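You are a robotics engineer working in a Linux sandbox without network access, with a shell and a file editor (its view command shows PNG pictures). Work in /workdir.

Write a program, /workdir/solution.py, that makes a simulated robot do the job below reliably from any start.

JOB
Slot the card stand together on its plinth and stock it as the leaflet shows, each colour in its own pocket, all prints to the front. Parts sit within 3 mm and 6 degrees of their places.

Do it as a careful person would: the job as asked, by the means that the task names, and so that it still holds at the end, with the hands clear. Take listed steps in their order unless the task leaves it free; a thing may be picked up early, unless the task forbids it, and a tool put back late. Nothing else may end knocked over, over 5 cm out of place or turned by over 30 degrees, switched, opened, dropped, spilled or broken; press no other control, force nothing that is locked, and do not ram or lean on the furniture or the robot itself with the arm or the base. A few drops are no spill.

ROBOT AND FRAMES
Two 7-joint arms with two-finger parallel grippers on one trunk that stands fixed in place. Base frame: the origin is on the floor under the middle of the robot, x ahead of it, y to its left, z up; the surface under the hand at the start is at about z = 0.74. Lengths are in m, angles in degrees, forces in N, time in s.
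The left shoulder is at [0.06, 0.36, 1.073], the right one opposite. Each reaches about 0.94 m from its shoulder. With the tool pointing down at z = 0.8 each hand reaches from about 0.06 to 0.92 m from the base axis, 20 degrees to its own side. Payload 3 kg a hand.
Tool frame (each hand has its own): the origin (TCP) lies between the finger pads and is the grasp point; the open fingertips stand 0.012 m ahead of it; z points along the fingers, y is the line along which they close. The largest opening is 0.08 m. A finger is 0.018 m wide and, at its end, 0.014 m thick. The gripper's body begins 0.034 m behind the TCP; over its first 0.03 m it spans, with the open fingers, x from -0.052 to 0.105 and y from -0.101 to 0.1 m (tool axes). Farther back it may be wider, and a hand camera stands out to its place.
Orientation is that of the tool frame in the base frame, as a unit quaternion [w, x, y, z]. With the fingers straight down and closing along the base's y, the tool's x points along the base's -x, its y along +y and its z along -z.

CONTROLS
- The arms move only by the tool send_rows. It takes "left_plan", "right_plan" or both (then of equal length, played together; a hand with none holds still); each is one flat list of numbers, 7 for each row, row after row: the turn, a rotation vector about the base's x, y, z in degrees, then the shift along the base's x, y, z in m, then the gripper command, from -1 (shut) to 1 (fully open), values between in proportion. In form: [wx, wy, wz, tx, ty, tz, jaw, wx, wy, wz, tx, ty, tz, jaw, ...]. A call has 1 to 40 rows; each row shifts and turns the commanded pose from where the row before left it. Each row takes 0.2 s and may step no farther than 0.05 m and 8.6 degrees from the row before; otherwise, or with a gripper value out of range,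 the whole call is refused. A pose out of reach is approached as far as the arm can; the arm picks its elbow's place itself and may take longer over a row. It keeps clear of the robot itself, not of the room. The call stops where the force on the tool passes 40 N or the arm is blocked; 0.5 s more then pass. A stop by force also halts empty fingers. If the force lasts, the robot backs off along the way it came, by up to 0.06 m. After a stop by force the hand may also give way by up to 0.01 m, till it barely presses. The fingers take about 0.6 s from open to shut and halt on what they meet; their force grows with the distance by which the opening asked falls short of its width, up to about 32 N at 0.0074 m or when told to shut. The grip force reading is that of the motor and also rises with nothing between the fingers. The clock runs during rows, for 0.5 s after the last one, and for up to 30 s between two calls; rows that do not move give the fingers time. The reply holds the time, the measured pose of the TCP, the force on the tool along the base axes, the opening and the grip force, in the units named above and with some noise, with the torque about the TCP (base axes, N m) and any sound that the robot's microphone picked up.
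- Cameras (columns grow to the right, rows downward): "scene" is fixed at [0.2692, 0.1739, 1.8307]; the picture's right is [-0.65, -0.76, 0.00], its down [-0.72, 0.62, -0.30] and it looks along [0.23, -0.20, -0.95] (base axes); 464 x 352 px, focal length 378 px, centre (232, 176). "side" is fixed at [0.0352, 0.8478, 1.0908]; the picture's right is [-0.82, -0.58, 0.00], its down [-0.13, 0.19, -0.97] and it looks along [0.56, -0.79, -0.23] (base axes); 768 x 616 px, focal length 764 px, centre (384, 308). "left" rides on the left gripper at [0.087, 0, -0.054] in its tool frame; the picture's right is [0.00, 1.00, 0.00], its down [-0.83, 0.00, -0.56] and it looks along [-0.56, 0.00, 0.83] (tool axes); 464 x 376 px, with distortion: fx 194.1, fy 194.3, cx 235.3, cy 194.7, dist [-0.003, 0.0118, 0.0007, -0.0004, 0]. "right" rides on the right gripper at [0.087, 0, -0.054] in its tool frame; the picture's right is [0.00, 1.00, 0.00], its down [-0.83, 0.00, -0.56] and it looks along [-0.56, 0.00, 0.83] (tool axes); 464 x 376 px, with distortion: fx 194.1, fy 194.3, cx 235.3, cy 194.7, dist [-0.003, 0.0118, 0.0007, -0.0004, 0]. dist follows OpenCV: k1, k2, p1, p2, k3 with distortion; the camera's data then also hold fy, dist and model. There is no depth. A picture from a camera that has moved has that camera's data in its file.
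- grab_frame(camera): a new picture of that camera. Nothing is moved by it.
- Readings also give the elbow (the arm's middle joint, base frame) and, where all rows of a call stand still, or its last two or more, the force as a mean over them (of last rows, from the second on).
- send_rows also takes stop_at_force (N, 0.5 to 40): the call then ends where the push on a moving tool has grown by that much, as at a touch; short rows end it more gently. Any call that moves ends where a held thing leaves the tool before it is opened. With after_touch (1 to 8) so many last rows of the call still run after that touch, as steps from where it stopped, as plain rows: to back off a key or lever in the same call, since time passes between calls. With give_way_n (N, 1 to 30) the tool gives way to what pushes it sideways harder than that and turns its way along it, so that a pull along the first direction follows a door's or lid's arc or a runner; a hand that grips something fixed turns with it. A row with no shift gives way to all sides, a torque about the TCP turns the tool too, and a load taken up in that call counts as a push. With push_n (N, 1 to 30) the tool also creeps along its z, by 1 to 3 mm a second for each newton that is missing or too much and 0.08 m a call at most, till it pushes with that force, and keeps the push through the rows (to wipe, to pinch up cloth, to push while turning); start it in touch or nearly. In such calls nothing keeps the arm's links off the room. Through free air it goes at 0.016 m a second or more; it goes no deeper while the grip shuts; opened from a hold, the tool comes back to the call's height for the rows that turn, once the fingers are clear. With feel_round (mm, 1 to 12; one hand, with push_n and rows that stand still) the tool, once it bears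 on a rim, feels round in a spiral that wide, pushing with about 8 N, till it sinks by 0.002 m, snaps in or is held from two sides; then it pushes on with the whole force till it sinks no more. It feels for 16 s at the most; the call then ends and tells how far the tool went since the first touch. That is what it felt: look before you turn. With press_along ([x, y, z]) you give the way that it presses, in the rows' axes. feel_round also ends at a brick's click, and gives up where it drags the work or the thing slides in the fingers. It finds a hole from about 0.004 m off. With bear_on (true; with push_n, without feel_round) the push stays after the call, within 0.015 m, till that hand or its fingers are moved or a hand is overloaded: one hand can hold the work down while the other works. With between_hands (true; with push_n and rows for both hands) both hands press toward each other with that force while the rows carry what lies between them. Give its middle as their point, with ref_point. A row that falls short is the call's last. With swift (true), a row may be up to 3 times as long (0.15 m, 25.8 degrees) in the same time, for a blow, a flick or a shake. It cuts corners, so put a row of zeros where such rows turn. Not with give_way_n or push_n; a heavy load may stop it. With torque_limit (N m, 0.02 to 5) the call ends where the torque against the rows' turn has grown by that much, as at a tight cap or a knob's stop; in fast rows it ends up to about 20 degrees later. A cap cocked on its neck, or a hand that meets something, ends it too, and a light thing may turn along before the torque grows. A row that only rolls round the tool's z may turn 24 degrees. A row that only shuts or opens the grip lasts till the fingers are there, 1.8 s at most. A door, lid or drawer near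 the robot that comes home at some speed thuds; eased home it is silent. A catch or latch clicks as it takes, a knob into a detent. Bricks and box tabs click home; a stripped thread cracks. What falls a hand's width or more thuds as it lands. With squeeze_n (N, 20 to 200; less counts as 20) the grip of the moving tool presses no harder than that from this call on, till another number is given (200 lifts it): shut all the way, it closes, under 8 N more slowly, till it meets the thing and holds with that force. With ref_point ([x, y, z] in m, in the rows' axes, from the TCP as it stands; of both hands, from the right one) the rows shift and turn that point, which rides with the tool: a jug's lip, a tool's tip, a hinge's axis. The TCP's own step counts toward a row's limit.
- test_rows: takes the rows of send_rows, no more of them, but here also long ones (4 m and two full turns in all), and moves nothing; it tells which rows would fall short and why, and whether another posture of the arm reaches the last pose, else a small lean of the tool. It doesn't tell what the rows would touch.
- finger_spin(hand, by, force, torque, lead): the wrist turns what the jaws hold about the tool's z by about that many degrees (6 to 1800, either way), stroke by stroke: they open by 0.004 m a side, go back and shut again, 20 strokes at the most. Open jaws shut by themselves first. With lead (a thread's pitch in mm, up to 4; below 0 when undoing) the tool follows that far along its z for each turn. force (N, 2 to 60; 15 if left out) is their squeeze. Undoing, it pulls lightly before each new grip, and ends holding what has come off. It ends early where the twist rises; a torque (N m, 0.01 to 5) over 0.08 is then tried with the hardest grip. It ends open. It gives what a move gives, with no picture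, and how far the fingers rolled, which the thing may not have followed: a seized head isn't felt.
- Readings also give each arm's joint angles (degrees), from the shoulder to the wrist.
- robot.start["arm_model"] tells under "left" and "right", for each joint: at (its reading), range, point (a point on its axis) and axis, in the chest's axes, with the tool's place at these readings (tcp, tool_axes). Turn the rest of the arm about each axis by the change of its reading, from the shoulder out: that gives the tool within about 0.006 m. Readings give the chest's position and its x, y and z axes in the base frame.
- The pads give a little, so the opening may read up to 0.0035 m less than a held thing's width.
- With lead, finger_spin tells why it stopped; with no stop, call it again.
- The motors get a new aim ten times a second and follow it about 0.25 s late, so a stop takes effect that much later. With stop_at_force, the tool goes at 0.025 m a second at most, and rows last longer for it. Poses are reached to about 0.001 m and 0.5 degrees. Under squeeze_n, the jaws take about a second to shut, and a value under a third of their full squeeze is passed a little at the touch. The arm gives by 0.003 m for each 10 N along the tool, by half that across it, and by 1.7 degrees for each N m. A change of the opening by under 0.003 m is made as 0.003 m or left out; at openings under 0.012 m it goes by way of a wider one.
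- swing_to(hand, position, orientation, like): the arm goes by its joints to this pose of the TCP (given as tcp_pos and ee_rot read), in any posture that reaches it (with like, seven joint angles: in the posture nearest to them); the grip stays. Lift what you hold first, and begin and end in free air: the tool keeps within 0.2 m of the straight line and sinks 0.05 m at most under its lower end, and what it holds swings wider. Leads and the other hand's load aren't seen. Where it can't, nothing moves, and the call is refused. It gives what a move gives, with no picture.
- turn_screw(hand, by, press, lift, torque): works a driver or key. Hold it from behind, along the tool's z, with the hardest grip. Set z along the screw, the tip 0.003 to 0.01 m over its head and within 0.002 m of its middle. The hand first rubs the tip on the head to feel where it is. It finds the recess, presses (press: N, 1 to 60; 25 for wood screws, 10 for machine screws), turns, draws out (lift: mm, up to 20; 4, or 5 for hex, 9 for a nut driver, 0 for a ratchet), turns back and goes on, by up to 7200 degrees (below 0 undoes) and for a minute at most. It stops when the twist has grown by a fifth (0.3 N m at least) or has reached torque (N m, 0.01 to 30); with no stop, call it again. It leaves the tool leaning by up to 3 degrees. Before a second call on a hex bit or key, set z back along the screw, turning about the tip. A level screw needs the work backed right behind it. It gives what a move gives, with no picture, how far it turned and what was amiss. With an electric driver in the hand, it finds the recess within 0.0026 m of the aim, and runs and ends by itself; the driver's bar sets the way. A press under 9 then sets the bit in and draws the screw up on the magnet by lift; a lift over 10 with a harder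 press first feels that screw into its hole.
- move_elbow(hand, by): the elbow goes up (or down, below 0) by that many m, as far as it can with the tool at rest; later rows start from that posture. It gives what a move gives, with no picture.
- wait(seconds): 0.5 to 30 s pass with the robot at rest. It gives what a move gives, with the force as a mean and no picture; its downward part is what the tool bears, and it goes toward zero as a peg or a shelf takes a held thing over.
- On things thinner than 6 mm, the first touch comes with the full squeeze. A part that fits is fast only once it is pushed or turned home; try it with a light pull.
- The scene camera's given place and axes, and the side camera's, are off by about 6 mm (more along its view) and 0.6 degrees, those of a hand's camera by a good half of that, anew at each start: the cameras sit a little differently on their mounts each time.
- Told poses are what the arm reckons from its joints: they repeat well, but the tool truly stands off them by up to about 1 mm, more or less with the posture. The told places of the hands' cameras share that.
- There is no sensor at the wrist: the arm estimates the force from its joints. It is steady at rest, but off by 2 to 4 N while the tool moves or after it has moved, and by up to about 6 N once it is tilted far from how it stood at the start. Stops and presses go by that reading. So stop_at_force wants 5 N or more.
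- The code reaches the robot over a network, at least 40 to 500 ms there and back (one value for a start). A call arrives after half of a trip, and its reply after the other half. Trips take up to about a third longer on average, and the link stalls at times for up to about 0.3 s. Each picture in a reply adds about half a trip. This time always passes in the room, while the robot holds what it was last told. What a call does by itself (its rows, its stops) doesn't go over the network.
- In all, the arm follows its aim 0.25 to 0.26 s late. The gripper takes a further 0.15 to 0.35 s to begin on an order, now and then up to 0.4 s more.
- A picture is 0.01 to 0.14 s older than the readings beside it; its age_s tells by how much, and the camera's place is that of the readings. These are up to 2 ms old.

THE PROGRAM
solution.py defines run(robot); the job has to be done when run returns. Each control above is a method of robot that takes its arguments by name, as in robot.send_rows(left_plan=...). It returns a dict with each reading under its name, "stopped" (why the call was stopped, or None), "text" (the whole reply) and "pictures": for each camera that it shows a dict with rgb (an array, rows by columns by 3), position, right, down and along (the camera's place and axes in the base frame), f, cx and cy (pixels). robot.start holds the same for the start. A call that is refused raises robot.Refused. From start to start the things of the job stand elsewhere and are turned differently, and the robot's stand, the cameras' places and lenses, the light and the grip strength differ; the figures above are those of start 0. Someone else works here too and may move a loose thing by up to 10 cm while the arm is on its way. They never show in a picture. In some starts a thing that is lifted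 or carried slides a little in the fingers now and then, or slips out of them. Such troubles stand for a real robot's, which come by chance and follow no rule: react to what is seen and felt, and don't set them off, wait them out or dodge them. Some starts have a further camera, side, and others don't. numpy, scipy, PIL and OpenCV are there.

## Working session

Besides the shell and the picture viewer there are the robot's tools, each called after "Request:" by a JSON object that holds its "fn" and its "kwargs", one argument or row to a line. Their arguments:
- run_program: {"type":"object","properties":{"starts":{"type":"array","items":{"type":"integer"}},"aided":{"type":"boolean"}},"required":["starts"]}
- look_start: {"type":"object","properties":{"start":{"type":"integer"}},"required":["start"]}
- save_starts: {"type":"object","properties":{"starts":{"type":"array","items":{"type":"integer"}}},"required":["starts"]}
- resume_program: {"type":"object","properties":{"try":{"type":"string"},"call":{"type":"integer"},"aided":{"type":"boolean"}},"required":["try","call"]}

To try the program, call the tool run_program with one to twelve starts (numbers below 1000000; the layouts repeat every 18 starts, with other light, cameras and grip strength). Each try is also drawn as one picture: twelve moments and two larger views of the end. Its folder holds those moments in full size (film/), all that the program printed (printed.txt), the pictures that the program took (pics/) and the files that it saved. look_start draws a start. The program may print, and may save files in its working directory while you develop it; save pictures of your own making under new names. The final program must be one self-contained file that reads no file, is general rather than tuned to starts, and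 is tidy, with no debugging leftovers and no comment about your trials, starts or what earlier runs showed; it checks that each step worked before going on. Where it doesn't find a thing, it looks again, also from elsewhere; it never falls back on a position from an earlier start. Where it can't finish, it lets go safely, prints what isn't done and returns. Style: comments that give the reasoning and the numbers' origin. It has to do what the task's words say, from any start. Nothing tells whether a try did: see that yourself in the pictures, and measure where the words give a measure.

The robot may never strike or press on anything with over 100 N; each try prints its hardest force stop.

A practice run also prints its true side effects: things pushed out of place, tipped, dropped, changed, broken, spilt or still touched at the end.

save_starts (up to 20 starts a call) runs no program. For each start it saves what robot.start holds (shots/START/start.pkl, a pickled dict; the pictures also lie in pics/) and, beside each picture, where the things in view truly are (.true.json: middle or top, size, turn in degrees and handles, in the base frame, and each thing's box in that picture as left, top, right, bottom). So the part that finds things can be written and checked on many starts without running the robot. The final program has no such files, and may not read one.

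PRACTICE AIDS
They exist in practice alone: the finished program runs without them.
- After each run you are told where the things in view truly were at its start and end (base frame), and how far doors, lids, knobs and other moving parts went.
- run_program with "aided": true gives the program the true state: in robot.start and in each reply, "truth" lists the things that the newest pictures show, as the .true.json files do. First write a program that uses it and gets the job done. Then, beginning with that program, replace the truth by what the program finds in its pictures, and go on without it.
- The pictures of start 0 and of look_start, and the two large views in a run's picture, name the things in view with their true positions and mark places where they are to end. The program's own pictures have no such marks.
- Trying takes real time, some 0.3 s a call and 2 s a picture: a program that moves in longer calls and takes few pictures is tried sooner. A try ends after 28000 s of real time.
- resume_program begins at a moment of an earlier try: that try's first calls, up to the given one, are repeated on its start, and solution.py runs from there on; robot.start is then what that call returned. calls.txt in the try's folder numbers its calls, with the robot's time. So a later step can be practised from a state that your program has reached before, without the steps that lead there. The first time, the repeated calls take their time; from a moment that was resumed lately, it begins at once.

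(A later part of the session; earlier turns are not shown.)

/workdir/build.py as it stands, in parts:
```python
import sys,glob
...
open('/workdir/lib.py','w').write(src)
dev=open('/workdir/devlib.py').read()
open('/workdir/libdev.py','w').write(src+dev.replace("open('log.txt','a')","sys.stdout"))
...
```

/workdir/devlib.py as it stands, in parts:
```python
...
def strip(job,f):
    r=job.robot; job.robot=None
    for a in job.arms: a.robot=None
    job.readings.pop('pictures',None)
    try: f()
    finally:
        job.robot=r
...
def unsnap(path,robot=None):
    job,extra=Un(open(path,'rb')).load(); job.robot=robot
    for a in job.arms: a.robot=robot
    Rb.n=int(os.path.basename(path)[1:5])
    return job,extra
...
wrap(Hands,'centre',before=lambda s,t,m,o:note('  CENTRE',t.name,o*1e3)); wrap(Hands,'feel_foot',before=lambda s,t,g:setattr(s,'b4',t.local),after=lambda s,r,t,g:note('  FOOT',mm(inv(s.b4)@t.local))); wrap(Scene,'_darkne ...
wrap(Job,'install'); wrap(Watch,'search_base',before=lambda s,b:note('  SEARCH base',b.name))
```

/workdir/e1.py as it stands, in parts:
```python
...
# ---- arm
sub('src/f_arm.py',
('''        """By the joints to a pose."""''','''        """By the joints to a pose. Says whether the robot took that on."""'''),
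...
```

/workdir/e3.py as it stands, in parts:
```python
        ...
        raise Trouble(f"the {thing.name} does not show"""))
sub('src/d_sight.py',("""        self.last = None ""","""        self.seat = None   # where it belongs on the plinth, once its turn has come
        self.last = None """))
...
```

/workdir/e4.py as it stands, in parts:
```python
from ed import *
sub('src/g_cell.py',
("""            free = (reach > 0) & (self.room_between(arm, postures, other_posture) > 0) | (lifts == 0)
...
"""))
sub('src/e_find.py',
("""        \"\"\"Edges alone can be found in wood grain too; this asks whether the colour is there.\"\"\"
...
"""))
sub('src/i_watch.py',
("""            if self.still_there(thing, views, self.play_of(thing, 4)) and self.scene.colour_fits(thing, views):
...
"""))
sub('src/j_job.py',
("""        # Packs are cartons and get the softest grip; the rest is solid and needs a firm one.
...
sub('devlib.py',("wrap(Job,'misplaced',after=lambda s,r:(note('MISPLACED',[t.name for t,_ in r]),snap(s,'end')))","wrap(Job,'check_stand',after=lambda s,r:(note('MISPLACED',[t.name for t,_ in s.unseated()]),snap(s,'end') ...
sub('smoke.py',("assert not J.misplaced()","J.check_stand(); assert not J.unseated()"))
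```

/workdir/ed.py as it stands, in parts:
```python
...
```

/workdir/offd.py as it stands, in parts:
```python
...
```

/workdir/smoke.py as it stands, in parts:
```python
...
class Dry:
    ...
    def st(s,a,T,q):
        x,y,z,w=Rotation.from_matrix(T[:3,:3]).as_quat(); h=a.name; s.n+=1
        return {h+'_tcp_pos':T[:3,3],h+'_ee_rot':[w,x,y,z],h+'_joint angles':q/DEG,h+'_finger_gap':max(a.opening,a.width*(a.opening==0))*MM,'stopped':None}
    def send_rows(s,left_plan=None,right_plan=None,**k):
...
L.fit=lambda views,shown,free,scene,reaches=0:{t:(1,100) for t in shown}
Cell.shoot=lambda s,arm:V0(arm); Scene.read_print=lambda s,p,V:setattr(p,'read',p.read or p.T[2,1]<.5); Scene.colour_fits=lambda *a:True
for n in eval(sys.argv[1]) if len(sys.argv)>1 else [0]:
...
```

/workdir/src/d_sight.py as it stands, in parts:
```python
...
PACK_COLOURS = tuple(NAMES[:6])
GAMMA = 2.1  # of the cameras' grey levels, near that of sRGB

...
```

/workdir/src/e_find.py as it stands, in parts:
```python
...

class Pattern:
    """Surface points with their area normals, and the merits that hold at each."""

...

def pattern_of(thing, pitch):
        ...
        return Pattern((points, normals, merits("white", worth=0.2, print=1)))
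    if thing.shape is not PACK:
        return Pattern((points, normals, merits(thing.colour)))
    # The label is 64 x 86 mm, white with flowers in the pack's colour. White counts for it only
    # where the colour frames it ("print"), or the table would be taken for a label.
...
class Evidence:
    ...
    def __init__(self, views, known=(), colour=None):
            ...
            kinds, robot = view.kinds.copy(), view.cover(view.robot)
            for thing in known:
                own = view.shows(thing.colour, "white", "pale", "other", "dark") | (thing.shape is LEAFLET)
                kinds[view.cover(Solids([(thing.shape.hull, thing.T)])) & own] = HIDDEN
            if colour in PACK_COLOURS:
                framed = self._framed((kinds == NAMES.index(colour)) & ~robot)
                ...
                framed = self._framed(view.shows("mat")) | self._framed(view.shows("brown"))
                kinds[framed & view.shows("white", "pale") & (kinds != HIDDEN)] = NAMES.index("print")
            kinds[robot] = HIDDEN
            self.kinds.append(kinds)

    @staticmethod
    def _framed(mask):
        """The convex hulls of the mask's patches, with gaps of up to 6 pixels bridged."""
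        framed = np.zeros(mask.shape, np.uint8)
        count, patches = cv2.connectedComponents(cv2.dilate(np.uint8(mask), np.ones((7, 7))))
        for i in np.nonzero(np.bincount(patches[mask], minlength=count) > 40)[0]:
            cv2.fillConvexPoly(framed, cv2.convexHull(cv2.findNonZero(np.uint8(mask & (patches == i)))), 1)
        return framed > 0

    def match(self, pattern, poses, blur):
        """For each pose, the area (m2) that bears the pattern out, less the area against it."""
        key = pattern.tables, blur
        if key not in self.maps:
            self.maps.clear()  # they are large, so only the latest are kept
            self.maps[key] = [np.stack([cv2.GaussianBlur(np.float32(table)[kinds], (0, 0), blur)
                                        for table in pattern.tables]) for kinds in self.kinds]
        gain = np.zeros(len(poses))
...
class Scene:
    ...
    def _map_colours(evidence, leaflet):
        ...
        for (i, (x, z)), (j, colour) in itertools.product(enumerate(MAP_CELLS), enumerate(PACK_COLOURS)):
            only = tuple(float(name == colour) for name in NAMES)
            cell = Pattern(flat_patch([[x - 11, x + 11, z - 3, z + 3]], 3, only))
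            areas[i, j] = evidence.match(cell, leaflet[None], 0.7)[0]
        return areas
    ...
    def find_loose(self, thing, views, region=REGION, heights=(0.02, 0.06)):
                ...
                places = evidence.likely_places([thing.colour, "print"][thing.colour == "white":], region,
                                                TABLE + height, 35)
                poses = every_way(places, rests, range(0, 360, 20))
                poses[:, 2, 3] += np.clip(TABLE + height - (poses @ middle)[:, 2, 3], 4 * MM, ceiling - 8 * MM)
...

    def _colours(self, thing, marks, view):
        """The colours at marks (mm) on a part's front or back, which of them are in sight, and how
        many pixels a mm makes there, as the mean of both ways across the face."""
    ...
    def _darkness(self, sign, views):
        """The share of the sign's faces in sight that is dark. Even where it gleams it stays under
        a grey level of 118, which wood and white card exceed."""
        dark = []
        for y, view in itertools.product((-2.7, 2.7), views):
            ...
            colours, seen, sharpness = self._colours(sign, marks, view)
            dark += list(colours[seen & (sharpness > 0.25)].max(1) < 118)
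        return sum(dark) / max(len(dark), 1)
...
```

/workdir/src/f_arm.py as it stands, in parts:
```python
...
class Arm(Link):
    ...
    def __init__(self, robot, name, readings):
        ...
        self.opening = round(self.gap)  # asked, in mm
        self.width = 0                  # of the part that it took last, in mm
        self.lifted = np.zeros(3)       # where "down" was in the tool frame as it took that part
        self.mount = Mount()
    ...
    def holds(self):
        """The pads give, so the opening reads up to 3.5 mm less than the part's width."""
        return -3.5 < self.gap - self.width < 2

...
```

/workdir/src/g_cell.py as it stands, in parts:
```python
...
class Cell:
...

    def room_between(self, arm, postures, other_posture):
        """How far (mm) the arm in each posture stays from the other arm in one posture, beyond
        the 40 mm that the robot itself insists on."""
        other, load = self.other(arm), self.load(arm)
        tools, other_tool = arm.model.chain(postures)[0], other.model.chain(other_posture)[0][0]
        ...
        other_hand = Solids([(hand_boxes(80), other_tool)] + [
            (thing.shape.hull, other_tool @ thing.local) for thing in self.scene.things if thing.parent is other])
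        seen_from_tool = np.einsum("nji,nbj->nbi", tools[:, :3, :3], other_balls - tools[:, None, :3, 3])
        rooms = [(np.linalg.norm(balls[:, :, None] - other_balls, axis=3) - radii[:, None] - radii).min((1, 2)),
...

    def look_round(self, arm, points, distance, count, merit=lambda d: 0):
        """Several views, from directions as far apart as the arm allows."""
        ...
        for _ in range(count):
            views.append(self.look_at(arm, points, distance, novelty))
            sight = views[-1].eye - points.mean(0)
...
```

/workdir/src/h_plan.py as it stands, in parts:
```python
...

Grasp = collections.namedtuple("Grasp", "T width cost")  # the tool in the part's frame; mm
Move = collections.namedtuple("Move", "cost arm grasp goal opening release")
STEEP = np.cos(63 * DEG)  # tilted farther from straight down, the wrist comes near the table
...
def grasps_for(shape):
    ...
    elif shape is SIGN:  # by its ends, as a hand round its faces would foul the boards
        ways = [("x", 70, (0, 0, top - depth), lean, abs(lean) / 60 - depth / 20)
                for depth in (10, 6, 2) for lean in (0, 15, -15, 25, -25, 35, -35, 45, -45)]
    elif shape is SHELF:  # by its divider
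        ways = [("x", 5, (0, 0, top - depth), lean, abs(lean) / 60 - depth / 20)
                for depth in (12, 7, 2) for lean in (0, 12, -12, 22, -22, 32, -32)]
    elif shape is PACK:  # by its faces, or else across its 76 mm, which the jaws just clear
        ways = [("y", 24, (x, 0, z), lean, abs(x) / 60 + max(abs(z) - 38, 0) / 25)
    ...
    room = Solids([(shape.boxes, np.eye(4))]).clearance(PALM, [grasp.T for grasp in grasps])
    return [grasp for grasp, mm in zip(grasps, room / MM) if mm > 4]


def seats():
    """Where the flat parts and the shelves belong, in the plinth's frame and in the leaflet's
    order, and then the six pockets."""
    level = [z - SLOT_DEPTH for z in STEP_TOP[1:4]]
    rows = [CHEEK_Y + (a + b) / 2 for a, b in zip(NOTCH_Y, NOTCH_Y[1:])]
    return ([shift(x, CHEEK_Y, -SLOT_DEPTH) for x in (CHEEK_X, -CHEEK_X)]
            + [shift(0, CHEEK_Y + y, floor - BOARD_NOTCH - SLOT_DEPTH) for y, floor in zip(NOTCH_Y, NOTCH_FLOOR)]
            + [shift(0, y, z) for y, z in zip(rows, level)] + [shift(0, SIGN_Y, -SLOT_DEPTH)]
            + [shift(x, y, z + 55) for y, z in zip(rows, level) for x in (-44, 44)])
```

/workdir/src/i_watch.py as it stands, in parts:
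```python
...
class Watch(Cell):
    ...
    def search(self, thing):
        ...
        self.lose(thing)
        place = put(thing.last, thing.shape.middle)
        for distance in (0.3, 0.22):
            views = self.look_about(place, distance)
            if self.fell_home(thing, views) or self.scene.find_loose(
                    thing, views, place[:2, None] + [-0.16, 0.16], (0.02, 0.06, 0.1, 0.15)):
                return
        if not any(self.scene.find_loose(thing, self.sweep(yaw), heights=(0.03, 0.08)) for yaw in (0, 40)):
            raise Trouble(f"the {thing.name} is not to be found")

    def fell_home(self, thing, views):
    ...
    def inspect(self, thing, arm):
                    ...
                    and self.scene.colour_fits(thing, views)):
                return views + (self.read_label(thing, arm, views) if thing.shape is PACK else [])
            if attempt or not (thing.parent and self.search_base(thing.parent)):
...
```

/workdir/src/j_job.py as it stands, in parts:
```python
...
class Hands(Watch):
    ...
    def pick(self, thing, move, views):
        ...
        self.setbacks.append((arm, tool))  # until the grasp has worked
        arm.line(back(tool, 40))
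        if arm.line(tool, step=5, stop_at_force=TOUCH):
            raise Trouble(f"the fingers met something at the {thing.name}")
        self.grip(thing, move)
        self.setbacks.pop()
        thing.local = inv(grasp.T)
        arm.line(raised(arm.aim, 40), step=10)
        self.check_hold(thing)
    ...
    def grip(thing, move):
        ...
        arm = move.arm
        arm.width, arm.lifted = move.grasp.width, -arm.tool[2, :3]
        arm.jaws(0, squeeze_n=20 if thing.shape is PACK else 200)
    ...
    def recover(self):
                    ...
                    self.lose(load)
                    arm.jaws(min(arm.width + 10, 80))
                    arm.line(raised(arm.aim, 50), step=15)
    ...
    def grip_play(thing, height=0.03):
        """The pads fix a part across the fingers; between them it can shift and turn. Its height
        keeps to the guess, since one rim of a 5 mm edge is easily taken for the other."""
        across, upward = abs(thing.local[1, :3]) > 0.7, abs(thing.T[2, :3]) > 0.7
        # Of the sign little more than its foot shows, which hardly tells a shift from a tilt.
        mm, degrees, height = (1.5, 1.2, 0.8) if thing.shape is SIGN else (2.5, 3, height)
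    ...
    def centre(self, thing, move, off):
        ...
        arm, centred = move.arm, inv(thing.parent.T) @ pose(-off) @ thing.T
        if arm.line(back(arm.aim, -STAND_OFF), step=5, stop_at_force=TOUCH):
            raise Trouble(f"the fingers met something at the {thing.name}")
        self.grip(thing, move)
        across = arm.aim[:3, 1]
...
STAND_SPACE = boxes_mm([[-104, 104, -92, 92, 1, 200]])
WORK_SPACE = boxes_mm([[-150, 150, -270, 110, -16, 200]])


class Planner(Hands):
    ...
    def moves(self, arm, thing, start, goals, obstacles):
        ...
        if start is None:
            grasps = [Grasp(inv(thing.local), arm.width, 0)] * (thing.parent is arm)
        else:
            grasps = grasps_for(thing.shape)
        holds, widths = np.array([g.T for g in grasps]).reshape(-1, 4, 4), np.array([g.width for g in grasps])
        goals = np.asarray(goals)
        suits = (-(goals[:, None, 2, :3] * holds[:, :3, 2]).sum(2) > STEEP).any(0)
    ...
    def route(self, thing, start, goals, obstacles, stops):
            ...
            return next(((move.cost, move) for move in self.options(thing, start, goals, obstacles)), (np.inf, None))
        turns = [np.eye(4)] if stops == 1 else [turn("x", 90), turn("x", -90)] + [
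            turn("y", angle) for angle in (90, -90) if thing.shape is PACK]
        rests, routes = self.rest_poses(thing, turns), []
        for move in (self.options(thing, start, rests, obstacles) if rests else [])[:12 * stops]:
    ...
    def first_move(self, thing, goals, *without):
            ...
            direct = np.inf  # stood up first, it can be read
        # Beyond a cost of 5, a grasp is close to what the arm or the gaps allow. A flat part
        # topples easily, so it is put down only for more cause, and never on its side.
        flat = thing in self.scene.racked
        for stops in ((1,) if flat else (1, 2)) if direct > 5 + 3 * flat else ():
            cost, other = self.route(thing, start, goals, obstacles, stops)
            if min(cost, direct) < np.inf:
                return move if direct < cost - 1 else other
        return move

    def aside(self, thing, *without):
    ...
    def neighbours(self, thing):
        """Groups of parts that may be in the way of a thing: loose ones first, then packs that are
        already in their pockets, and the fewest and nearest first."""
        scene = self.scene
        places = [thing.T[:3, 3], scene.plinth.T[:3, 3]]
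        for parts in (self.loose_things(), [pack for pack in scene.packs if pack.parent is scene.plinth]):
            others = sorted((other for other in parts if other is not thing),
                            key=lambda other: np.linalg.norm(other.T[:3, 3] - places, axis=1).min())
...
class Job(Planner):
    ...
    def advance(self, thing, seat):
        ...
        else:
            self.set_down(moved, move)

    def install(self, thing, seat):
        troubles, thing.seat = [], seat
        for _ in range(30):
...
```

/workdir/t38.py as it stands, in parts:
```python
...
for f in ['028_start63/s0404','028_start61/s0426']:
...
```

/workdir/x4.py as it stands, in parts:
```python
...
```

View /workdir/v/a.png

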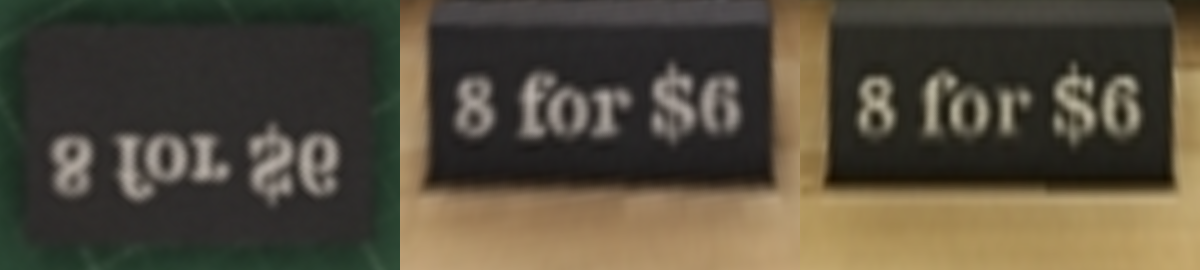

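```bash
cd /workdir && cat > e5.py <<'EOF'
from ed import *
sub('src/h_plan.py',
("""Grasp = collections.namedtuple("Grasp", "T width cost")  # the tool in the part's frame; mm
""","""# The tool in the part's frame, the width held (mm), whether that is a pinch of a flat part's edges,
# and how much wider than usual the fingers have to come (mm).
Grasp = collections.namedtuple("Grasp", "T width cost pinch spare", defaults=(False, 0))
"""),
("""        ways = [("x", 70, (0, 0, top - depth), lean, abs(lean) / 60 - depth / 20)
                for depth in (10, 6, 2) for lean in (0, 15, -15, 25, -25, 35, -35, 45, -45)]
""","""        ways = [("x", 70, (0, 0, top - depth), lean, abs(lean) / 60 - depth / 20)
                for depth in (10, 6, 2) for lean in (0, 15, -15, 25, -25, 30, 35, -35, 45, -45)]
        # Set toward the front, the palm clears the front shelf with less lean.
        ways += [("x", 70, (0, -front, top - 10), lean, lean / 60 + front / 8 - 0.5)
                 for front, lean in ((9, 13), (9, 16), (7, 19))]
"""),
("""    return [grasp for grasp, mm in zip(grasps, room / MM) if mm > 4]
""","""    return [grasp for grasp, mm in zip(grasps, room / MM) if mm > 4]


@functools.lru_cache(maxsize=None)
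def pinches_for(shape):
    \"\"\"Ways to take a flat part that lies: by two of its edges, the fingertips 2 mm short of its
    underside. A hand that is pitched toward the part's top can then stand it up. Each way has a
    frame whose x axis joins the two edges.\"\"\"
    ways = []
    if shape is SIGN:
        ways = [(shift(0, 0, 22 + pitch / 5), 70, pitch, 0) for pitch in (0, 30, 38, 45, -45)]
    elif shape is CHEEK:  # between the top riser and the rear edge
        ways = [(shift(0, 44.45, 80) @ turn("z", 90), 47.1, pitch, 0) for pitch in (0, 30, 38, 45)]
    elif shape in BOARDS:
        # Most boards are too tall for the jaws, but one finger's corner catches in a notch by 3 mm
        # while the other bears on the end. The board then turns a little, and the gap shrinks.
        ways = [(turn("z", end) @ shift(89.2, 0, 2.5) @ turn("y", -30), 27.5, 0, 16) for end in (0, 180)]
        ways += [(shift(x, 0, 29) @ turn("y", 90), 58, 0, 0) for x in (86, -86, 50, -50) if shape is BOARDS[0]]
    return [Grasp(T @ turn("z", face) @ shift(y=0.5 - 12 * np.cos(pitch * DEG) - 9 * abs(np.sin(pitch * DEG)))
                  @ turn("x", 90 - pitch) @ turn("z", flip + 90) @ DOWN, width, 3 + spare / 8, True, spare)
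            for T, width, pitch, spare in ways for face in (0, 180) for flip in (0, 180)]
"""))
sub('src/f_arm.py',
("""        self.width = 0                  # of the part that it took last, in mm
""","""        self.grasp = None               # by which it took a part last
"""),
("-3.5 < self.gap - self.width < 2","-3.5 < self.gap - self.grasp.width < 2"))
sub('src/g_cell.py',
("""    def room_between(self, arm, postures, other_posture):
        \"\"\"How far (mm) the arm in each posture stays from the other arm in one posture, beyond
        the 40 mm that the robot itself insists on.\"\"\"
""","""    def room_between(self, arm, postures, other_posture, but=None):
        \"\"\"How far (mm) the arm in each posture stays from the other arm in one posture, beyond
        the 40 mm that the robot itself insists on. Their loads count, but for one that is to change hands.\"\"\"
"""),
("""            (thing.shape.hull, other_tool @ thing.local) for thing in self.scene.things if thing.parent is other])
""","""            (thing.shape.hull, other_tool @ thing.local) for thing in self.scene.known(but) if thing.parent is other])
"""))
sub('src/e_find.py',
("""    if thing.shape is not PACK:
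        return Pattern((points, normals, merits(thing.colour)))
""","""    if thing.shape is SIGN:  # shadows are dark too, but do not end where it does
        margin = Shape([[-46, 46, -1, 1, -11, 55]], [[-39, 39, -1, 1, -4, 48]]).skin(pitch)
        return Pattern((points, normals, merits("dark", white=-0.5)), (*margin, only("dark", -0.7)))
    if thing.shape is not PACK:
        return Pattern((points, normals, merits(thing.colour)))
"""),
("""class Pattern:
""","""def only(kind, worth=1.0):
    return tuple(worth * (name == kind) for name in NAMES)


class Pattern:
"""),
("""            only = tuple(float(name == colour) for name in NAMES)
            cell = Pattern(flat_patch([[x - 11, x + 11, z - 3, z + 3]], 3, only))
""","""            cell = Pattern(flat_patch([[x - 11, x + 11, z - 3, z + 3]], 3, only(colour)))
"""),
("""            for thing in known:
                own = view.shows(thing.colour, "white", "pale", "other", "dark") | (thing.shape is LEAFLET)
                kinds[view.cover(Solids([(thing.shape.hull, thing.T)])) & own] = HIDDEN
""","""            dark = view.shows("dark", "white") & (view.rgb.max(2) < GLEAM) & (colour == "dark")
            kinds[dark] = NAMES.index("dark")
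            for thing in known:
                own = view.shows(thing.colour, "white", "pale", "other", "dark") & ~dark
                whole = thing.shape is LEAFLET or thing.shape is SIGN
                kinds[view.cover(Solids([(thing.shape.hull, thing.T)])) & (own | whole)] = HIDDEN
"""),
("""        \"\"\"The share of the sign's faces in sight that is dark. Even where it gleams it stays under
        a grey level of 118, which wood and white card exceed.\"\"\"
""","""        \"\"\"The share of the sign's faces in sight that is dark.\"\"\"
"""),
(".max(1) < 118)",".max(1) < GLEAM)"),
("""    def _colours(self, thing, marks, view):
""","""    def orient(self, part, views):
        \"\"\"Turns the frame of the sign or a board, whose outline is the same any way round, so that
        its price or its notches are where they show. Of equally good ways it takes the one nearest
        to how the part stood before.\"\"\"
        if part.shape is SIGN:
            faces = [[[x, -2.7, z + up] for up in (0, 11) for z in (26, 29) for x in range(-26, 27, 2)]]
        else:
            faces = [[[side * x, y, z] for x in (CHEEK_X, CHEEK_X - 10) for side in (1, -1) for z in (2, 4, 6, 8)]
                     for y in (-2.7, 2.7)]
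        before, middle, trials = part.local, pose(part.shape.middle), []
        earlier = part.T if part.last is None else part.last
        for flip in [np.eye(4)] + [turn(axis, 180) for axis in "xyz"]:
            part.local = before @ middle @ flip @ inv(middle)
            alike = (part.T * earlier)[:3, :3].sum(0) @ [0.005, 0, 0.01]
            trials.append((self._contrast(part, faces, views) + alike, part.local))
        part.local = max(trials, key=lambda trial: trial[0])[1]

    def _contrast(self, part, faces, views):
        \"\"\"How much the first half of a face's marks differs from the second. The price makes that
        0.3 or more, and a plain face under 0.1; unseen counts as 0.15.\"\"\"
        found = []
        for marks, view in itertools.product(faces, views):
            colours, seen, sharpness = self._colours(part, marks, view)
            both = seen.reshape(2, -1).all(0)
            if sharpness > 0.3 and both.mean() > 0.4:
                first, second = colours.reshape(2, -1, 3)[:, both].mean(1)
                found.append(abs(first - second).sum() / (first + second).sum())
        return max(found, default=0.15)

    def _colours(self, thing, marks, view):
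"""))
sub('src/d_sight.py',
("""GAMMA = 2.1  #""","""GLEAM = 118  # the dark sign stays under this grey level even where it gleams; wood and card exceed it
GAMMA = 2.1  #"""))
sub('src/i_watch.py',
("""            if self.fell_home(thing, views) or self.scene.find_loose(
                    thing, views, place[:2, None] + [-0.16, 0.16], (0.02, 0.06, 0.1, 0.15)):
                return
""","""            if self.fell_home(thing, views) or self.scene.find_loose(thing, views, region, (0.02, 0.06, 0.1, 0.15)):
                return self.settle(thing, views)
"""),
("""        place = put(thing.last, thing.shape.middle)
""","""        place = put(thing.last, thing.shape.middle)
        region = np.clip(place[:2, None] + [-0.16, 0.16], *np.array(Scene.REGION).T[..., None])
"""),
("""        if not any(self.scene.find_loose(thing, self.sweep(yaw), heights=(0.03, 0.08)) for yaw in (0, 40)):
            raise Trouble(f"the {thing.name} is not to be found")
""","""        for views in map(self.sweep, (0, 40)):
            if self.scene.find_loose(thing, views, heights=(0.03, 0.08)):
                return self.settle(thing, views)
        raise Trouble(f"the {thing.name} is not to be found")

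    def settle(self, thing, views):
        \"\"\"Mends what a fit leaves open for a flat part: which way round it is, and that it lies
        on the ground and not in it, since a pinch has only 2 mm to spare there.\"\"\"
        if thing.shape is SIGN or thing.shape in BOARDS and thing.parent is None:
            self.scene.orient(thing, views)
        if thing in self.scene.racked and thing.parent is None:
            poses = [raised(thing.T, mm) for mm in np.arange(0, 6, 0.5)]
            thing.local = poses[np.argmax(self.obstacles(thing).clearance(thing.shape.boxes, poses) > -0.2 * MM)]
"""),
("""                return views + (self.read_label""","""                self.settle(thing, views)
                return views + (self.read_label"""))
sub('src/j_job.py',
("""        arm.line(back(tool, 40))
        if arm.line(tool, step=5, stop_at_force=TOUCH):
            raise Trouble(f"the fingers met something at the {thing.name}")
        self.grip(thing, move)
        self.setbacks.pop()
        thing.local = inv(grasp.T)
""","""        arm.line(back(tool, 40))
        deeper = self.reach_in(thing, move, tool)
        self.grip(thing, move)
        self.setbacks.pop()
        thing.local = shift(z=-deeper) @ inv(grasp.T)
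"""),
("""    @staticmethod
    def grip(thing, move):
""","""    @staticmethod
    def reach_in(thing, move, tool):
        \"\"\"The last stretch to a grasp. A pinch goes as deep as the ground allows, up to 4 mm more;
        returns how much that was.\"\"\"
        arm, pinch = move.arm, move.grasp.pinch
        touched = arm.line(back(tool, -4 * pinch), step=5 - 2 * pinch, stop_at_force=TOUCH - 2 * pinch)
        deeper = (inv(tool) @ arm.aim)[2, 3] / MM
        if touched and (not pinch or deeper < -4):
            raise Trouble(f"the fingers met something at the {thing.name}")
        if touched:
            arm.line(back(arm.aim, 0.5))
        return deeper - 0.5 * touched

    @staticmethod
    def grip(thing, move):
"""),
("arm.width, arm.lifted = move.grasp.width, -arm.tool[2, :3]","arm.grasp, arm.lifted = move.grasp, -arm.tool[2, :3]"),
("arm.jaws(min(arm.width + 10, 80))","arm.jaws(min(arm.grasp.width + 10, 80))"),
("""        across, upward = abs(thing.local[1, :3]) > 0.7, abs(thing.T[2, :3]) > 0.7
""","""        if thing.parent.grasp.pinch:
            return spread(2, 2.5)
        across, upward = abs(thing.local[1, :3]) > 0.7, abs(thing.T[2, :3]) > 0.7
"""),
("""        keeps to the guess, since one rim of a 5 mm edge is easily taken for the other.\"\"\"""",
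"""        keeps to the guess, since one rim of a 5 mm edge is easily taken for the other.
        A pinch fixes nothing so well.\"\"\""""),
("""        if arm.line(back(arm.aim, -STAND_OFF), step=5, stop_at_force=TOUCH):
            raise Trouble(f"the fingers met something at the {thing.name}")
""","""        self.reach_in(thing, move, back(arm.aim, -STAND_OFF))
"""),
("""            grasps = [Grasp(inv(thing.local), arm.width, 0)] * (thing.parent is arm)
        else:
            grasps = grasps_for(thing.shape)
        holds, widths = np.array([g.T for g in grasps]).reshape(-1, 4, 4), np.array([g.width for g in grasps])
""","""            grasps = [arm.grasp._replace(T=inv(thing.local), cost=0)] if thing.parent is arm else []
        else:
            # Upright, a flat part is pinched only in order to lay it down.
            toppled = min(start[2, 2], goals[0][2, 2]) < 0.95
            grasps = grasps_for(thing.shape) + pinches_for(thing.shape) * int(toppled)
        holds = np.array([g.T for g in grasps]).reshape(-1, 4, 4)
        widths = np.array([g.width + g.spare for g in grasps])
"""),
("""        turns = [np.eye(4)] if stops == 1 else [turn("x", 90), turn("x", -90)] + [
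            turn("y", angle) for angle in (90, -90) if thing.shape is PACK]
""","""        axes = {PACK: "xy", CHEEK: "y"}.get(thing.shape, "x")
        turns = [np.eye(4)] if stops == 1 else [turn(axis, angle) for axis in axes for angle in (90, -90)]
"""),
("""        # Beyond a cost of 5, a grasp is close to what the arm or the gaps allow. A flat part
        # topples easily, so it is put down only for more cause, and never on its side.
        flat = thing in self.scene.racked
        for stops in ((1,) if flat else (1, 2)) if direct > 5 + 3 * flat else ():
            cost, other = self.route(thing, start, goals, obstacles, stops)
            if min(cost, direct) < np.inf:
                return move if direct < cost - 1 else other
        return move
""","""        if move is None and thing.shape in BOARDS and thing.T[2, 2] < 0.95:
            return self.meeting(thing, goals, obstacles)
        # Beyond a cost of 5, a grasp is close to what the arm or the gaps allow. A flat part
        # topples easily, so it is put down only for more cause.
        for stops in (1, 2) if direct > 5 + 3 * (thing in self.scene.racked) else ():
            cost, other = self.route(thing, start, goals, obstacles, stops)
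            if min(cost, direct) < np.inf:
                return move if direct < cost - 1 else other
        return move

    def meeting(self, board, goals, obstacles):
        \"\"\"A pinched board cannot be stood up, as the hand would have to lie level. This move holds it
        out in mid-air, tilted half way, for the other hand to take. None if there is no such move.\"\"\"
        places = [pose([0.52, y, MID_AIR]) @ turn("z", yaw) @ turn("x", tilt) @ pose(-board.shape.middle)
                  for y in (-0.07, 0.07) for yaw in range(0, 360, 30) for tilt in (50, -50)]
        routes = []
        for move in self.options(board, self.start_of(board), places, obstacles):
            posture = move.arm.model.solve(move.goal @ move.grasp.T)[0][0]
            take = self.taking(self.other(move.arm), board, move.goal, posture, goals, obstacles, 25)
            routes += [(move.cost + take.cost, move)] if take else []
            if len(routes) == 4:
                break
        return min(routes, key=lambda route: route[0], default=(0, None))[1]

    def taking(self, arm, board, start, other_posture, goals, obstacles, room):
        \"\"\"The move by which an arm takes a board from the other one, `room` mm clear of that.\"\"\"
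        for move in self.moves(arm, board, start, goals, obstacles)[:60]:
            tool = start @ move.grasp.T
            postures = arm.model.solve([tool, back(tool, 90)], arm.model.solve(tool)[0][0])[0]
            if not move.grasp.pinch and self.room_between(arm, postures, other_posture, board).min() > room:
                return move
        return None
"""),
("""        \"\"\"Groups of parts that may be in the way of a thing: loose ones first, then packs that are
        already in their pockets, and the fewest and nearest first.\"\"\"
""","""        \"\"\"Groups of parts that may be in the way of a thing, the fewest and nearest first: loose ones,
        then those in the rack, then packs that are already in their pockets.\"\"\"
"""),
("""        for parts in (self.loose_things(), [pack for pack in scene.packs if pack.parent is scene.plinth]):
""","""        racked = [part for part in scene.racked if part.parent is scene.rack]
        for parts in (self.loose_things(), racked, [pack for pack in scene.packs if pack.parent is scene.plinth]):
"""),
("""WORK_SPACE = boxes_mm([[-150, 150, -270, 110, -16, 200]])
""","""WORK_SPACE = boxes_mm([[-150, 150, -270, 110, -16, 200]])
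MID_AIR = TABLE + 0.3  # a board held here clears the finished stand and the leaflet
"""),
("""        else:
            self.set_down(moved, move)

""","""        elif put(move.goal, moved.shape.middle)[2] > MID_AIR - 0.01:
            self.hand_over(moved, move, self.goals(thing, seat))
        else:
            self.set_down(moved, move)

    def hand_over(self, board, move, goals):
        giver, taker = move.arm, self.other(move.arm)
        self.approach(giver, *[move.goal @ inv(board.local)] * 2)
        self.check_hold(board)
        views = [self.shoot(giver)] + self.look_round(
            taker, outline(board), 0.22, 2, lambda d: min(abs(d @ board.T[:3, 1]), 0.6), [giver.joints])
        # Caught by a notch it turns by up to 20 degrees, and its weight may make it droop.
        turns = [turn("z", a) @ turn("y", b) for a in range(-20, 21, 5) for b in (0, 7, -7)]
        self.best_guess(board, views, spread(3, 4), [T @ board.local for T in turns], spread(3, 4))
        if not self.still_there(board, views, spread(2, 2)):
            raise Trouble(f"the {board.name} is not as it should be")
        take = self.taking(taker, board, board.T, giver.joints, goals, self.obstacles(board), 5)
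        if not (take and self.go_round(taker, back(board.T @ take.grasp.T, 90),
                                       taker.model.solve(board.T @ take.grasp.T)[0][0])):
            self.setbacks.append((giver, giver.tool))
            raise NoWay(f"the {taker.name} hand cannot get at the {board.name}")
        self.still_there(board, views + [self.shoot(taker)], spread(2, 2))
        taker.jaws(take.opening)
        self.check_hold(board)
        self.reach_in(board, take, board.T @ take.grasp.T)
        self.grip(board, take)
        board.local = inv(take.grasp.T)
        giver.jaws(giver.gap + 6)  # no wider, or the finger in the notch would push the board
        giver.line(back(giver.aim, 90), step=15)

"""))
sub('src/g_cell.py',
("def look_round(self, arm, points, distance, count, merit=lambda d: 0):","def look_round(self, arm, points, distance, count, merit=lambda d: 0, beside=()):"),
("self.look_at(arm, points, distance, novelty))","self.look_at(arm, points, distance, novelty, beside))"))
sub('smoke.py',("a.width*(a.opening==0)","a.grasp.width if a.opening==0 else 0"),("Scene.colour_fits=lambda *a:True","Scene.colour_fits=lambda *a:True; Scene.orient=lambda *a:None"))
sub('devlib.py',("    for a in job.arms: a.robot=robot\n    Rb.n","    for a in job.arms:\n        a.robot=robot\n        if not hasattr(a,'grasp'): a.grasp=Grasp(np.eye(4),a.width,0)\n    Rb.n"),
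("wrap(Job,'install');","wrap(Job,'hand_over',before=lambda s,t,m,g:note('  HANDOVER',t.name,m.goal[:3,3],m.goal[2,:3])); wrap(Hands,'reach_in'); wrap(Scene,'_contrast',after=lambda s,r,*a:note('    contrast',round(r,2))); wrap(Job,'install');"))
EOF
python e5.py && python build.py x4.py && cat > t42.py <<'EOF'
from offd import *
import sys,time
N=L.note; L.note=lambda *a:None
ims=[]
for f in sys.argv[1:]:
    J,V=unsnap(f'runs/{f}_about.pkl'); S=J.scene; t=[t for t in S.racked if t.local is None][0]; place=put(t.last,t.shape.middle); t0=time.time()
    region = np.clip(place[:2, None] + [-0.16, 0.16], *np.array(Scene.REGION).T[..., None])
    out=[]; L.note=lambda *a:out.append(str(a[-3] if 'fit' in a[0] else a[-1]).split(':')[-1]) if 'FIND' not in a[0] else 0
    r=S.find_loose(t,V,region,(0.02,0.06,0.1,0.15))
    if r: J.settle(t,V)
    L.note=lambda *a:None
    print(f,t.name,r,(put(t.T,t.shape.middle)*1e3,t.T[2,:3]) if r else '',out,round(time.time()-t0),flush=True)
    v=V[0]; im=ov(v,[t],2,S.known()) if r else cv2.resize(v.rgb.clip(0,255).astype(np.uint8),None,fx=2,fy=2)
    c=(v.project(put(t.T,t.shape.middle) if r else place*[1,1,0]+[0,0,.76])*2).astype(int); ims.append(cv2.getRectSubPix(im,(340,300),tuple(map(float,c))))
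while len(ims)%4: ims.append(ims[0]*0)
cv2.imwrite('v/a.png',np.vstack([np.hstack(ims[i:i+4]) for i in range(0,len(ims),4)])[...,::-1])
EOF
python t42.py 028_start63/s0404 028_start63/s0410 028_start61/s0426 027_start55/s0523 027_start55/s0533 023_start44/s0588 023_start44/s0596 023_start49/s0507 023_start49/s0513 024_start6/s0125 024_start6/s0132 022_start31/s0409
```

```text
028_start63/s0404 price sign True (array([ 390.33, -167.98,  752.9 ]), array([ 0.04,  1.  , -0.03])) ['0.14/94', '0.98/85', '0.15', '0.01', '0.15', '0.01'] 1
028_start63/s0410 price sign False  ['0.17/111', '0.24/108', '0.21/112'] 2
028_start61/s0426 price sign False  ['0.47/15'] 2
027_start55/s0523 price sign True (array([471.11, -66.48, 770.83]), array([ 0.27, -0.84,  0.47])) ['0.25/108', '0.63/49', '0.15', '0.12', '0.15', '0.15'] 1
027_start55/s0533 price sign True (array([447.12, -55.3 , 782.83]), array([ 0.09, -0.81,  0.58])) ['0.36/159', '0.75/52', '0.15', '0.02', '0.15', '0.29'] 1
023_start44/s0588 price sign False  ['0.17/88', '0.20/123', '0.20/104'] 2
023_start44/s0596 price sign False  ['0.24/126', '0.31/89', '0.22/76'] 2
023_start49/s0507 price sign True (array([443.97,  68.05, 761.08]), array([-0.06, -1.  ,  0.04])) ['0.93/55', '0.15', '0.31', '0.15', '0.03'] 1
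023_start49/s0513 price sign True (array([445.65,  68.49, 759.22]), array([-0.01, -1.  ,  0.01])) ['0.27/166', '0.97/67', '0.03', '0.15', '0.32', '0.15'] 2
024_start6/s0125 price sign True (array([487.85,  52.95, 758.96]), array([-0.01,  1.  ,  0.02])) ['0.76/92', '0.15', '0.02', '0.15', '0.01'] 1
024_start6/s0132 price sign True (array([487.98,  52.54, 761.06]), array([-0.02,  0.99,  0.11])) ['0.79/148', '0.01', '0.15', '0.01', '0.15'] 1
022_start31/s0409 price sign False  ['0.44/36', '0.13/150', '0.61/18'] 2
```

View /workdir/v/a.png

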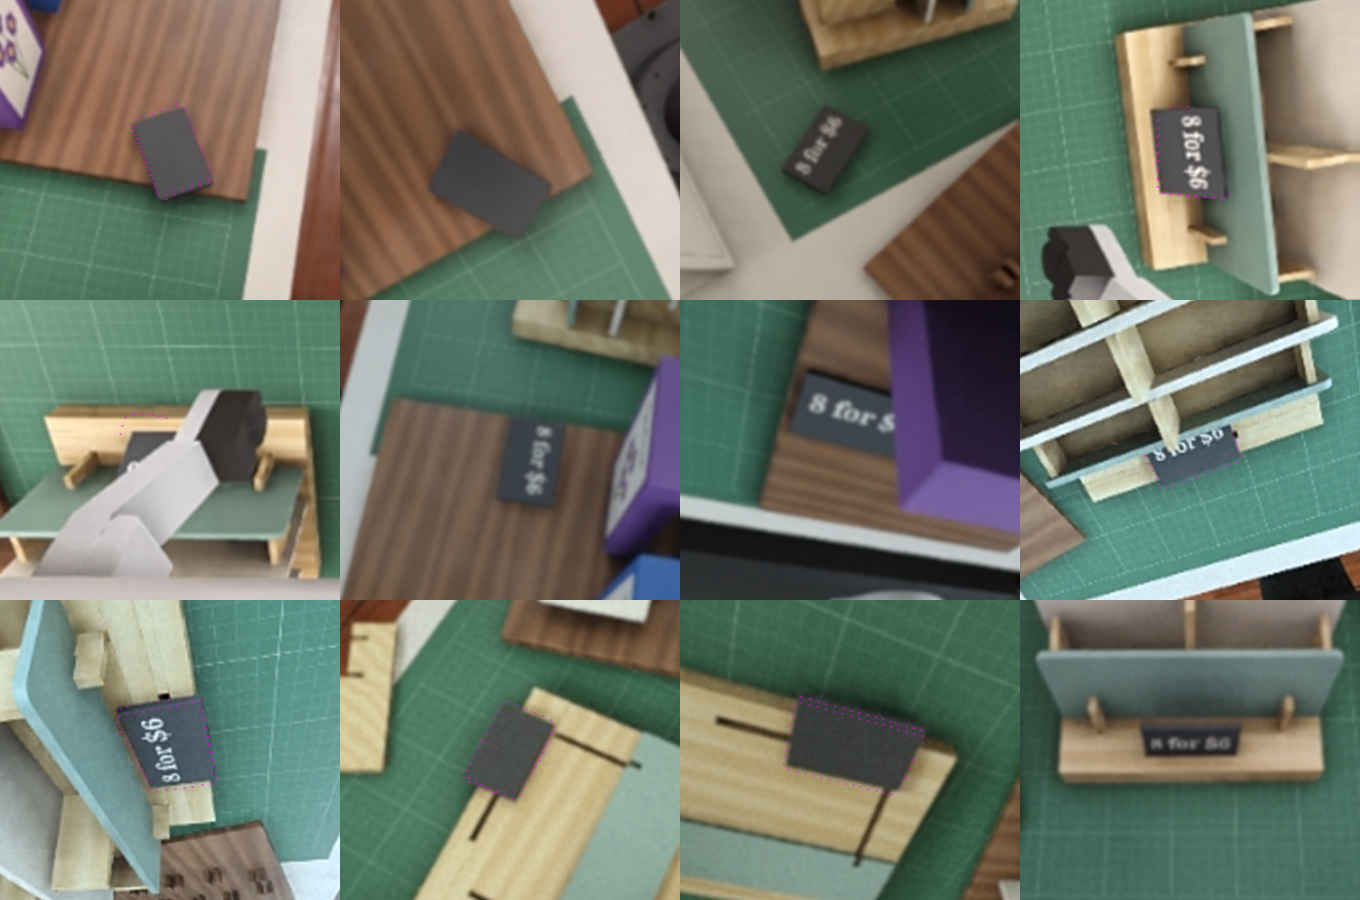

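```bash
cd /workdir && cat > t43.py <<'EOF'
from offd import *
import sys
L.note=lambda *a:None
rows=[]
for f in sys.argv[1:]:
    J,V=unsnap(f'runs/{f}_about.pkl'); S=J.scene; t=S.sign; place=put(t.last,t.shape.middle)
    region = np.clip(place[:2, None] + [-0.16, 0.16], *np.array(Scene.REGION).T[..., None])
    E=Evidence(V,S.known(t,S.tray,S.rack),'dark'); P=E.likely_places(['dark'],region,TABLE+.02,35); row=[]
    for v,k in zip(V,E.kinds):
        im=v.rgb.clip(0,255).astype(np.uint8); im[k==NAMES.index('dark')]=(255,0,0); im[k==HIDDEN]//=3
        for u in v.project(P): cv2.circle(im,tuple(map(int,u)),1,(255,255,0),-1)
        row.append(im)
    rows.append(np.hstack(row))
cv2.imwrite('v/a.png',np.vstack(rows)[...,::-1])
EOF
python t43.py 028_start63/s0410 028_start61/s0426 023_start44/s0588
```

```text
(no output)
```

View /workdir/v/a.png

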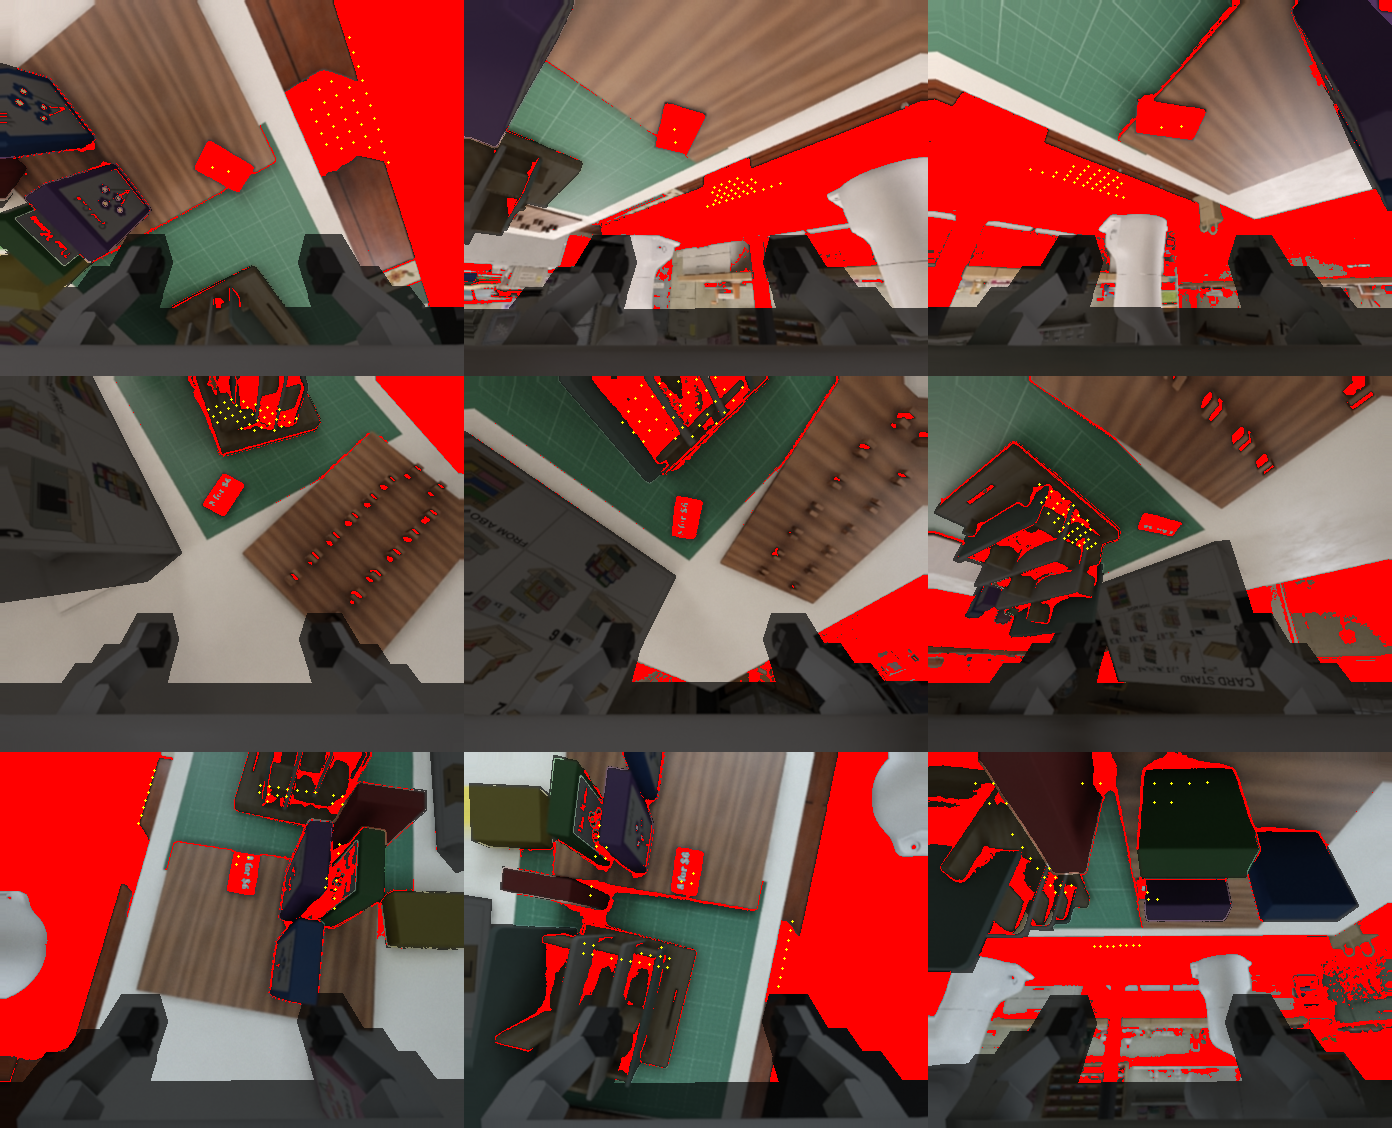

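```bash
cd /workdir && cat > e6.py <<'EOF'
from ed import *
sub('src/e_find.py',
("""            dark = view.shows("dark", "white") & (view.rgb.max(2) < GLEAM) & (colour == "dark")
            kinds[dark] = NAMES.index("dark")
            for thing in known:
                own = view.shows(thing.colour, "white", "pale", "other", "dark") & ~dark
                whole = thing.shape is LEAFLET or thing.shape is SIGN
                kinds[view.cover(Solids([(thing.shape.hull, thing.T)])) & (own | whole)] = HIDDEN
""","""            for thing in known:
                own = view.shows(thing.colour, "white", "pale", "other", "dark") | (thing.shape is LEAFLET)
                kinds[view.cover(Solids([(thing.shape.hull, thing.T)])) & own] = HIDDEN
"""),
("""                kinds[framed & view.shows("white", "pale") & (kinds != HIDDEN)] = NAMES.index("print")
""","""                kinds[framed & view.shows("white", "pale") & (kinds != HIDDEN)] = NAMES.index("print")
            elif colour == "dark":  # also before known things; thin shadows drop out, the lettering fills in
                dark = np.uint8(view.shows("dark", "white") & (view.rgb.max(2) < GLEAM))
                for operation, size in ((cv2.MORPH_OPEN, 3), (cv2.MORPH_CLOSE, 7)):
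                    dark = cv2.morphologyEx(dark, operation, np.ones((size, size)))
                kinds[dark > 0] = NAMES.index("dark")
"""),
("""                                                TABLE + height, 35)
""","""                                                TABLE + height, 35 + 215 * (shape is SIGN))  # much is dark
"""))
EOF
python e6.py && python build.py x4.py && python t42.py 028_start63/s0404 028_start63/s0410 028_start61/s0426 027_start55/s0523 027_start55/s0533 023_start44/s0588 023_start44/s0596 023_start49/s0507 023_start49/s0513 024_start6/s0125 024_start6/s0132 022_start31/s0409 022_start33/s0401 022_start33/s0409 022_start35/s0434 022_start35/s0443
```

```text
028_start63/s0404 price sign False  ['0.19/97', '0.19/97', '0.19/97'] 4
028_start63/s0410 price sign False  ['0.20/121', '0.22/121', '0.22/121'] 4
028_start61/s0426 price sign False  ['0.47/19', '0.43/7', '0.43/7'] 4
027_start55/s0523 price sign False  ['0.39/94', '0.39/94', '0.39/94'] 3
027_start55/s0533 price sign False  ['0.41/158', '0.36/160', '0.40/161'] 4
023_start44/s0588 price sign False  ['0.20/87', '0.20/87', '0.20/87'] 4
023_start44/s0596 price sign False  ['0.20/150', '0.25/126', '0.25/126'] 4
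023_start49/s0507 price sign True (array([444.22,  68.12, 760.51]), array([-0.05, -1.  ,  0.  ])) ['0.98/50', '0.15', '0.31', '0.15', '0.03'] 1
023_start49/s0513 price sign False  ['0.30/169', '0.28/166', '0.27/166'] 5
024_start6/s0125 price sign True (array([487.86,  52.89, 759.74]), array([-0.02,  1.  ,  0.04])) ['0.82/91', '0.15', '0.0', '0.15', '0.02'] 1
024_start6/s0132 price sign True (array([487.99,  52.54, 761.11]), array([-0.02,  0.99,  0.11])) ['0.77/150', '0.01', '0.15', '0.01', '0.15'] 1
022_start31/s0409 price sign False  ['0.48/25', '0.48/25', '0.48/25'] 4
022_start33/s0401 board 3 True (array([511.49, 252.98, 794.48]), array([-0.01, -0.  ,  1.  ])) ['0.95/176', '0.15', '0.01', '0.01', '0.15'] 1
022_start33/s0409 board 3 True (array([510.94, 263.89, 793.9 ]), array([-0., -0.,  1.])) ['0.38/87', '0.81/257', '0.15', '0.02', '0.02', '0.15'] 1
022_start35/s0434 price sign False  ['0.21/136', '0.24/126', '0.17/129'] 4
022_start35/s0443 price sign True (array([ 331.89, -203.12,  751.21]), array([-0.  ,  1.  ,  0.02])) ['0.91/116', '0.15', '0.0', '0.15', '0.01'] 2
```

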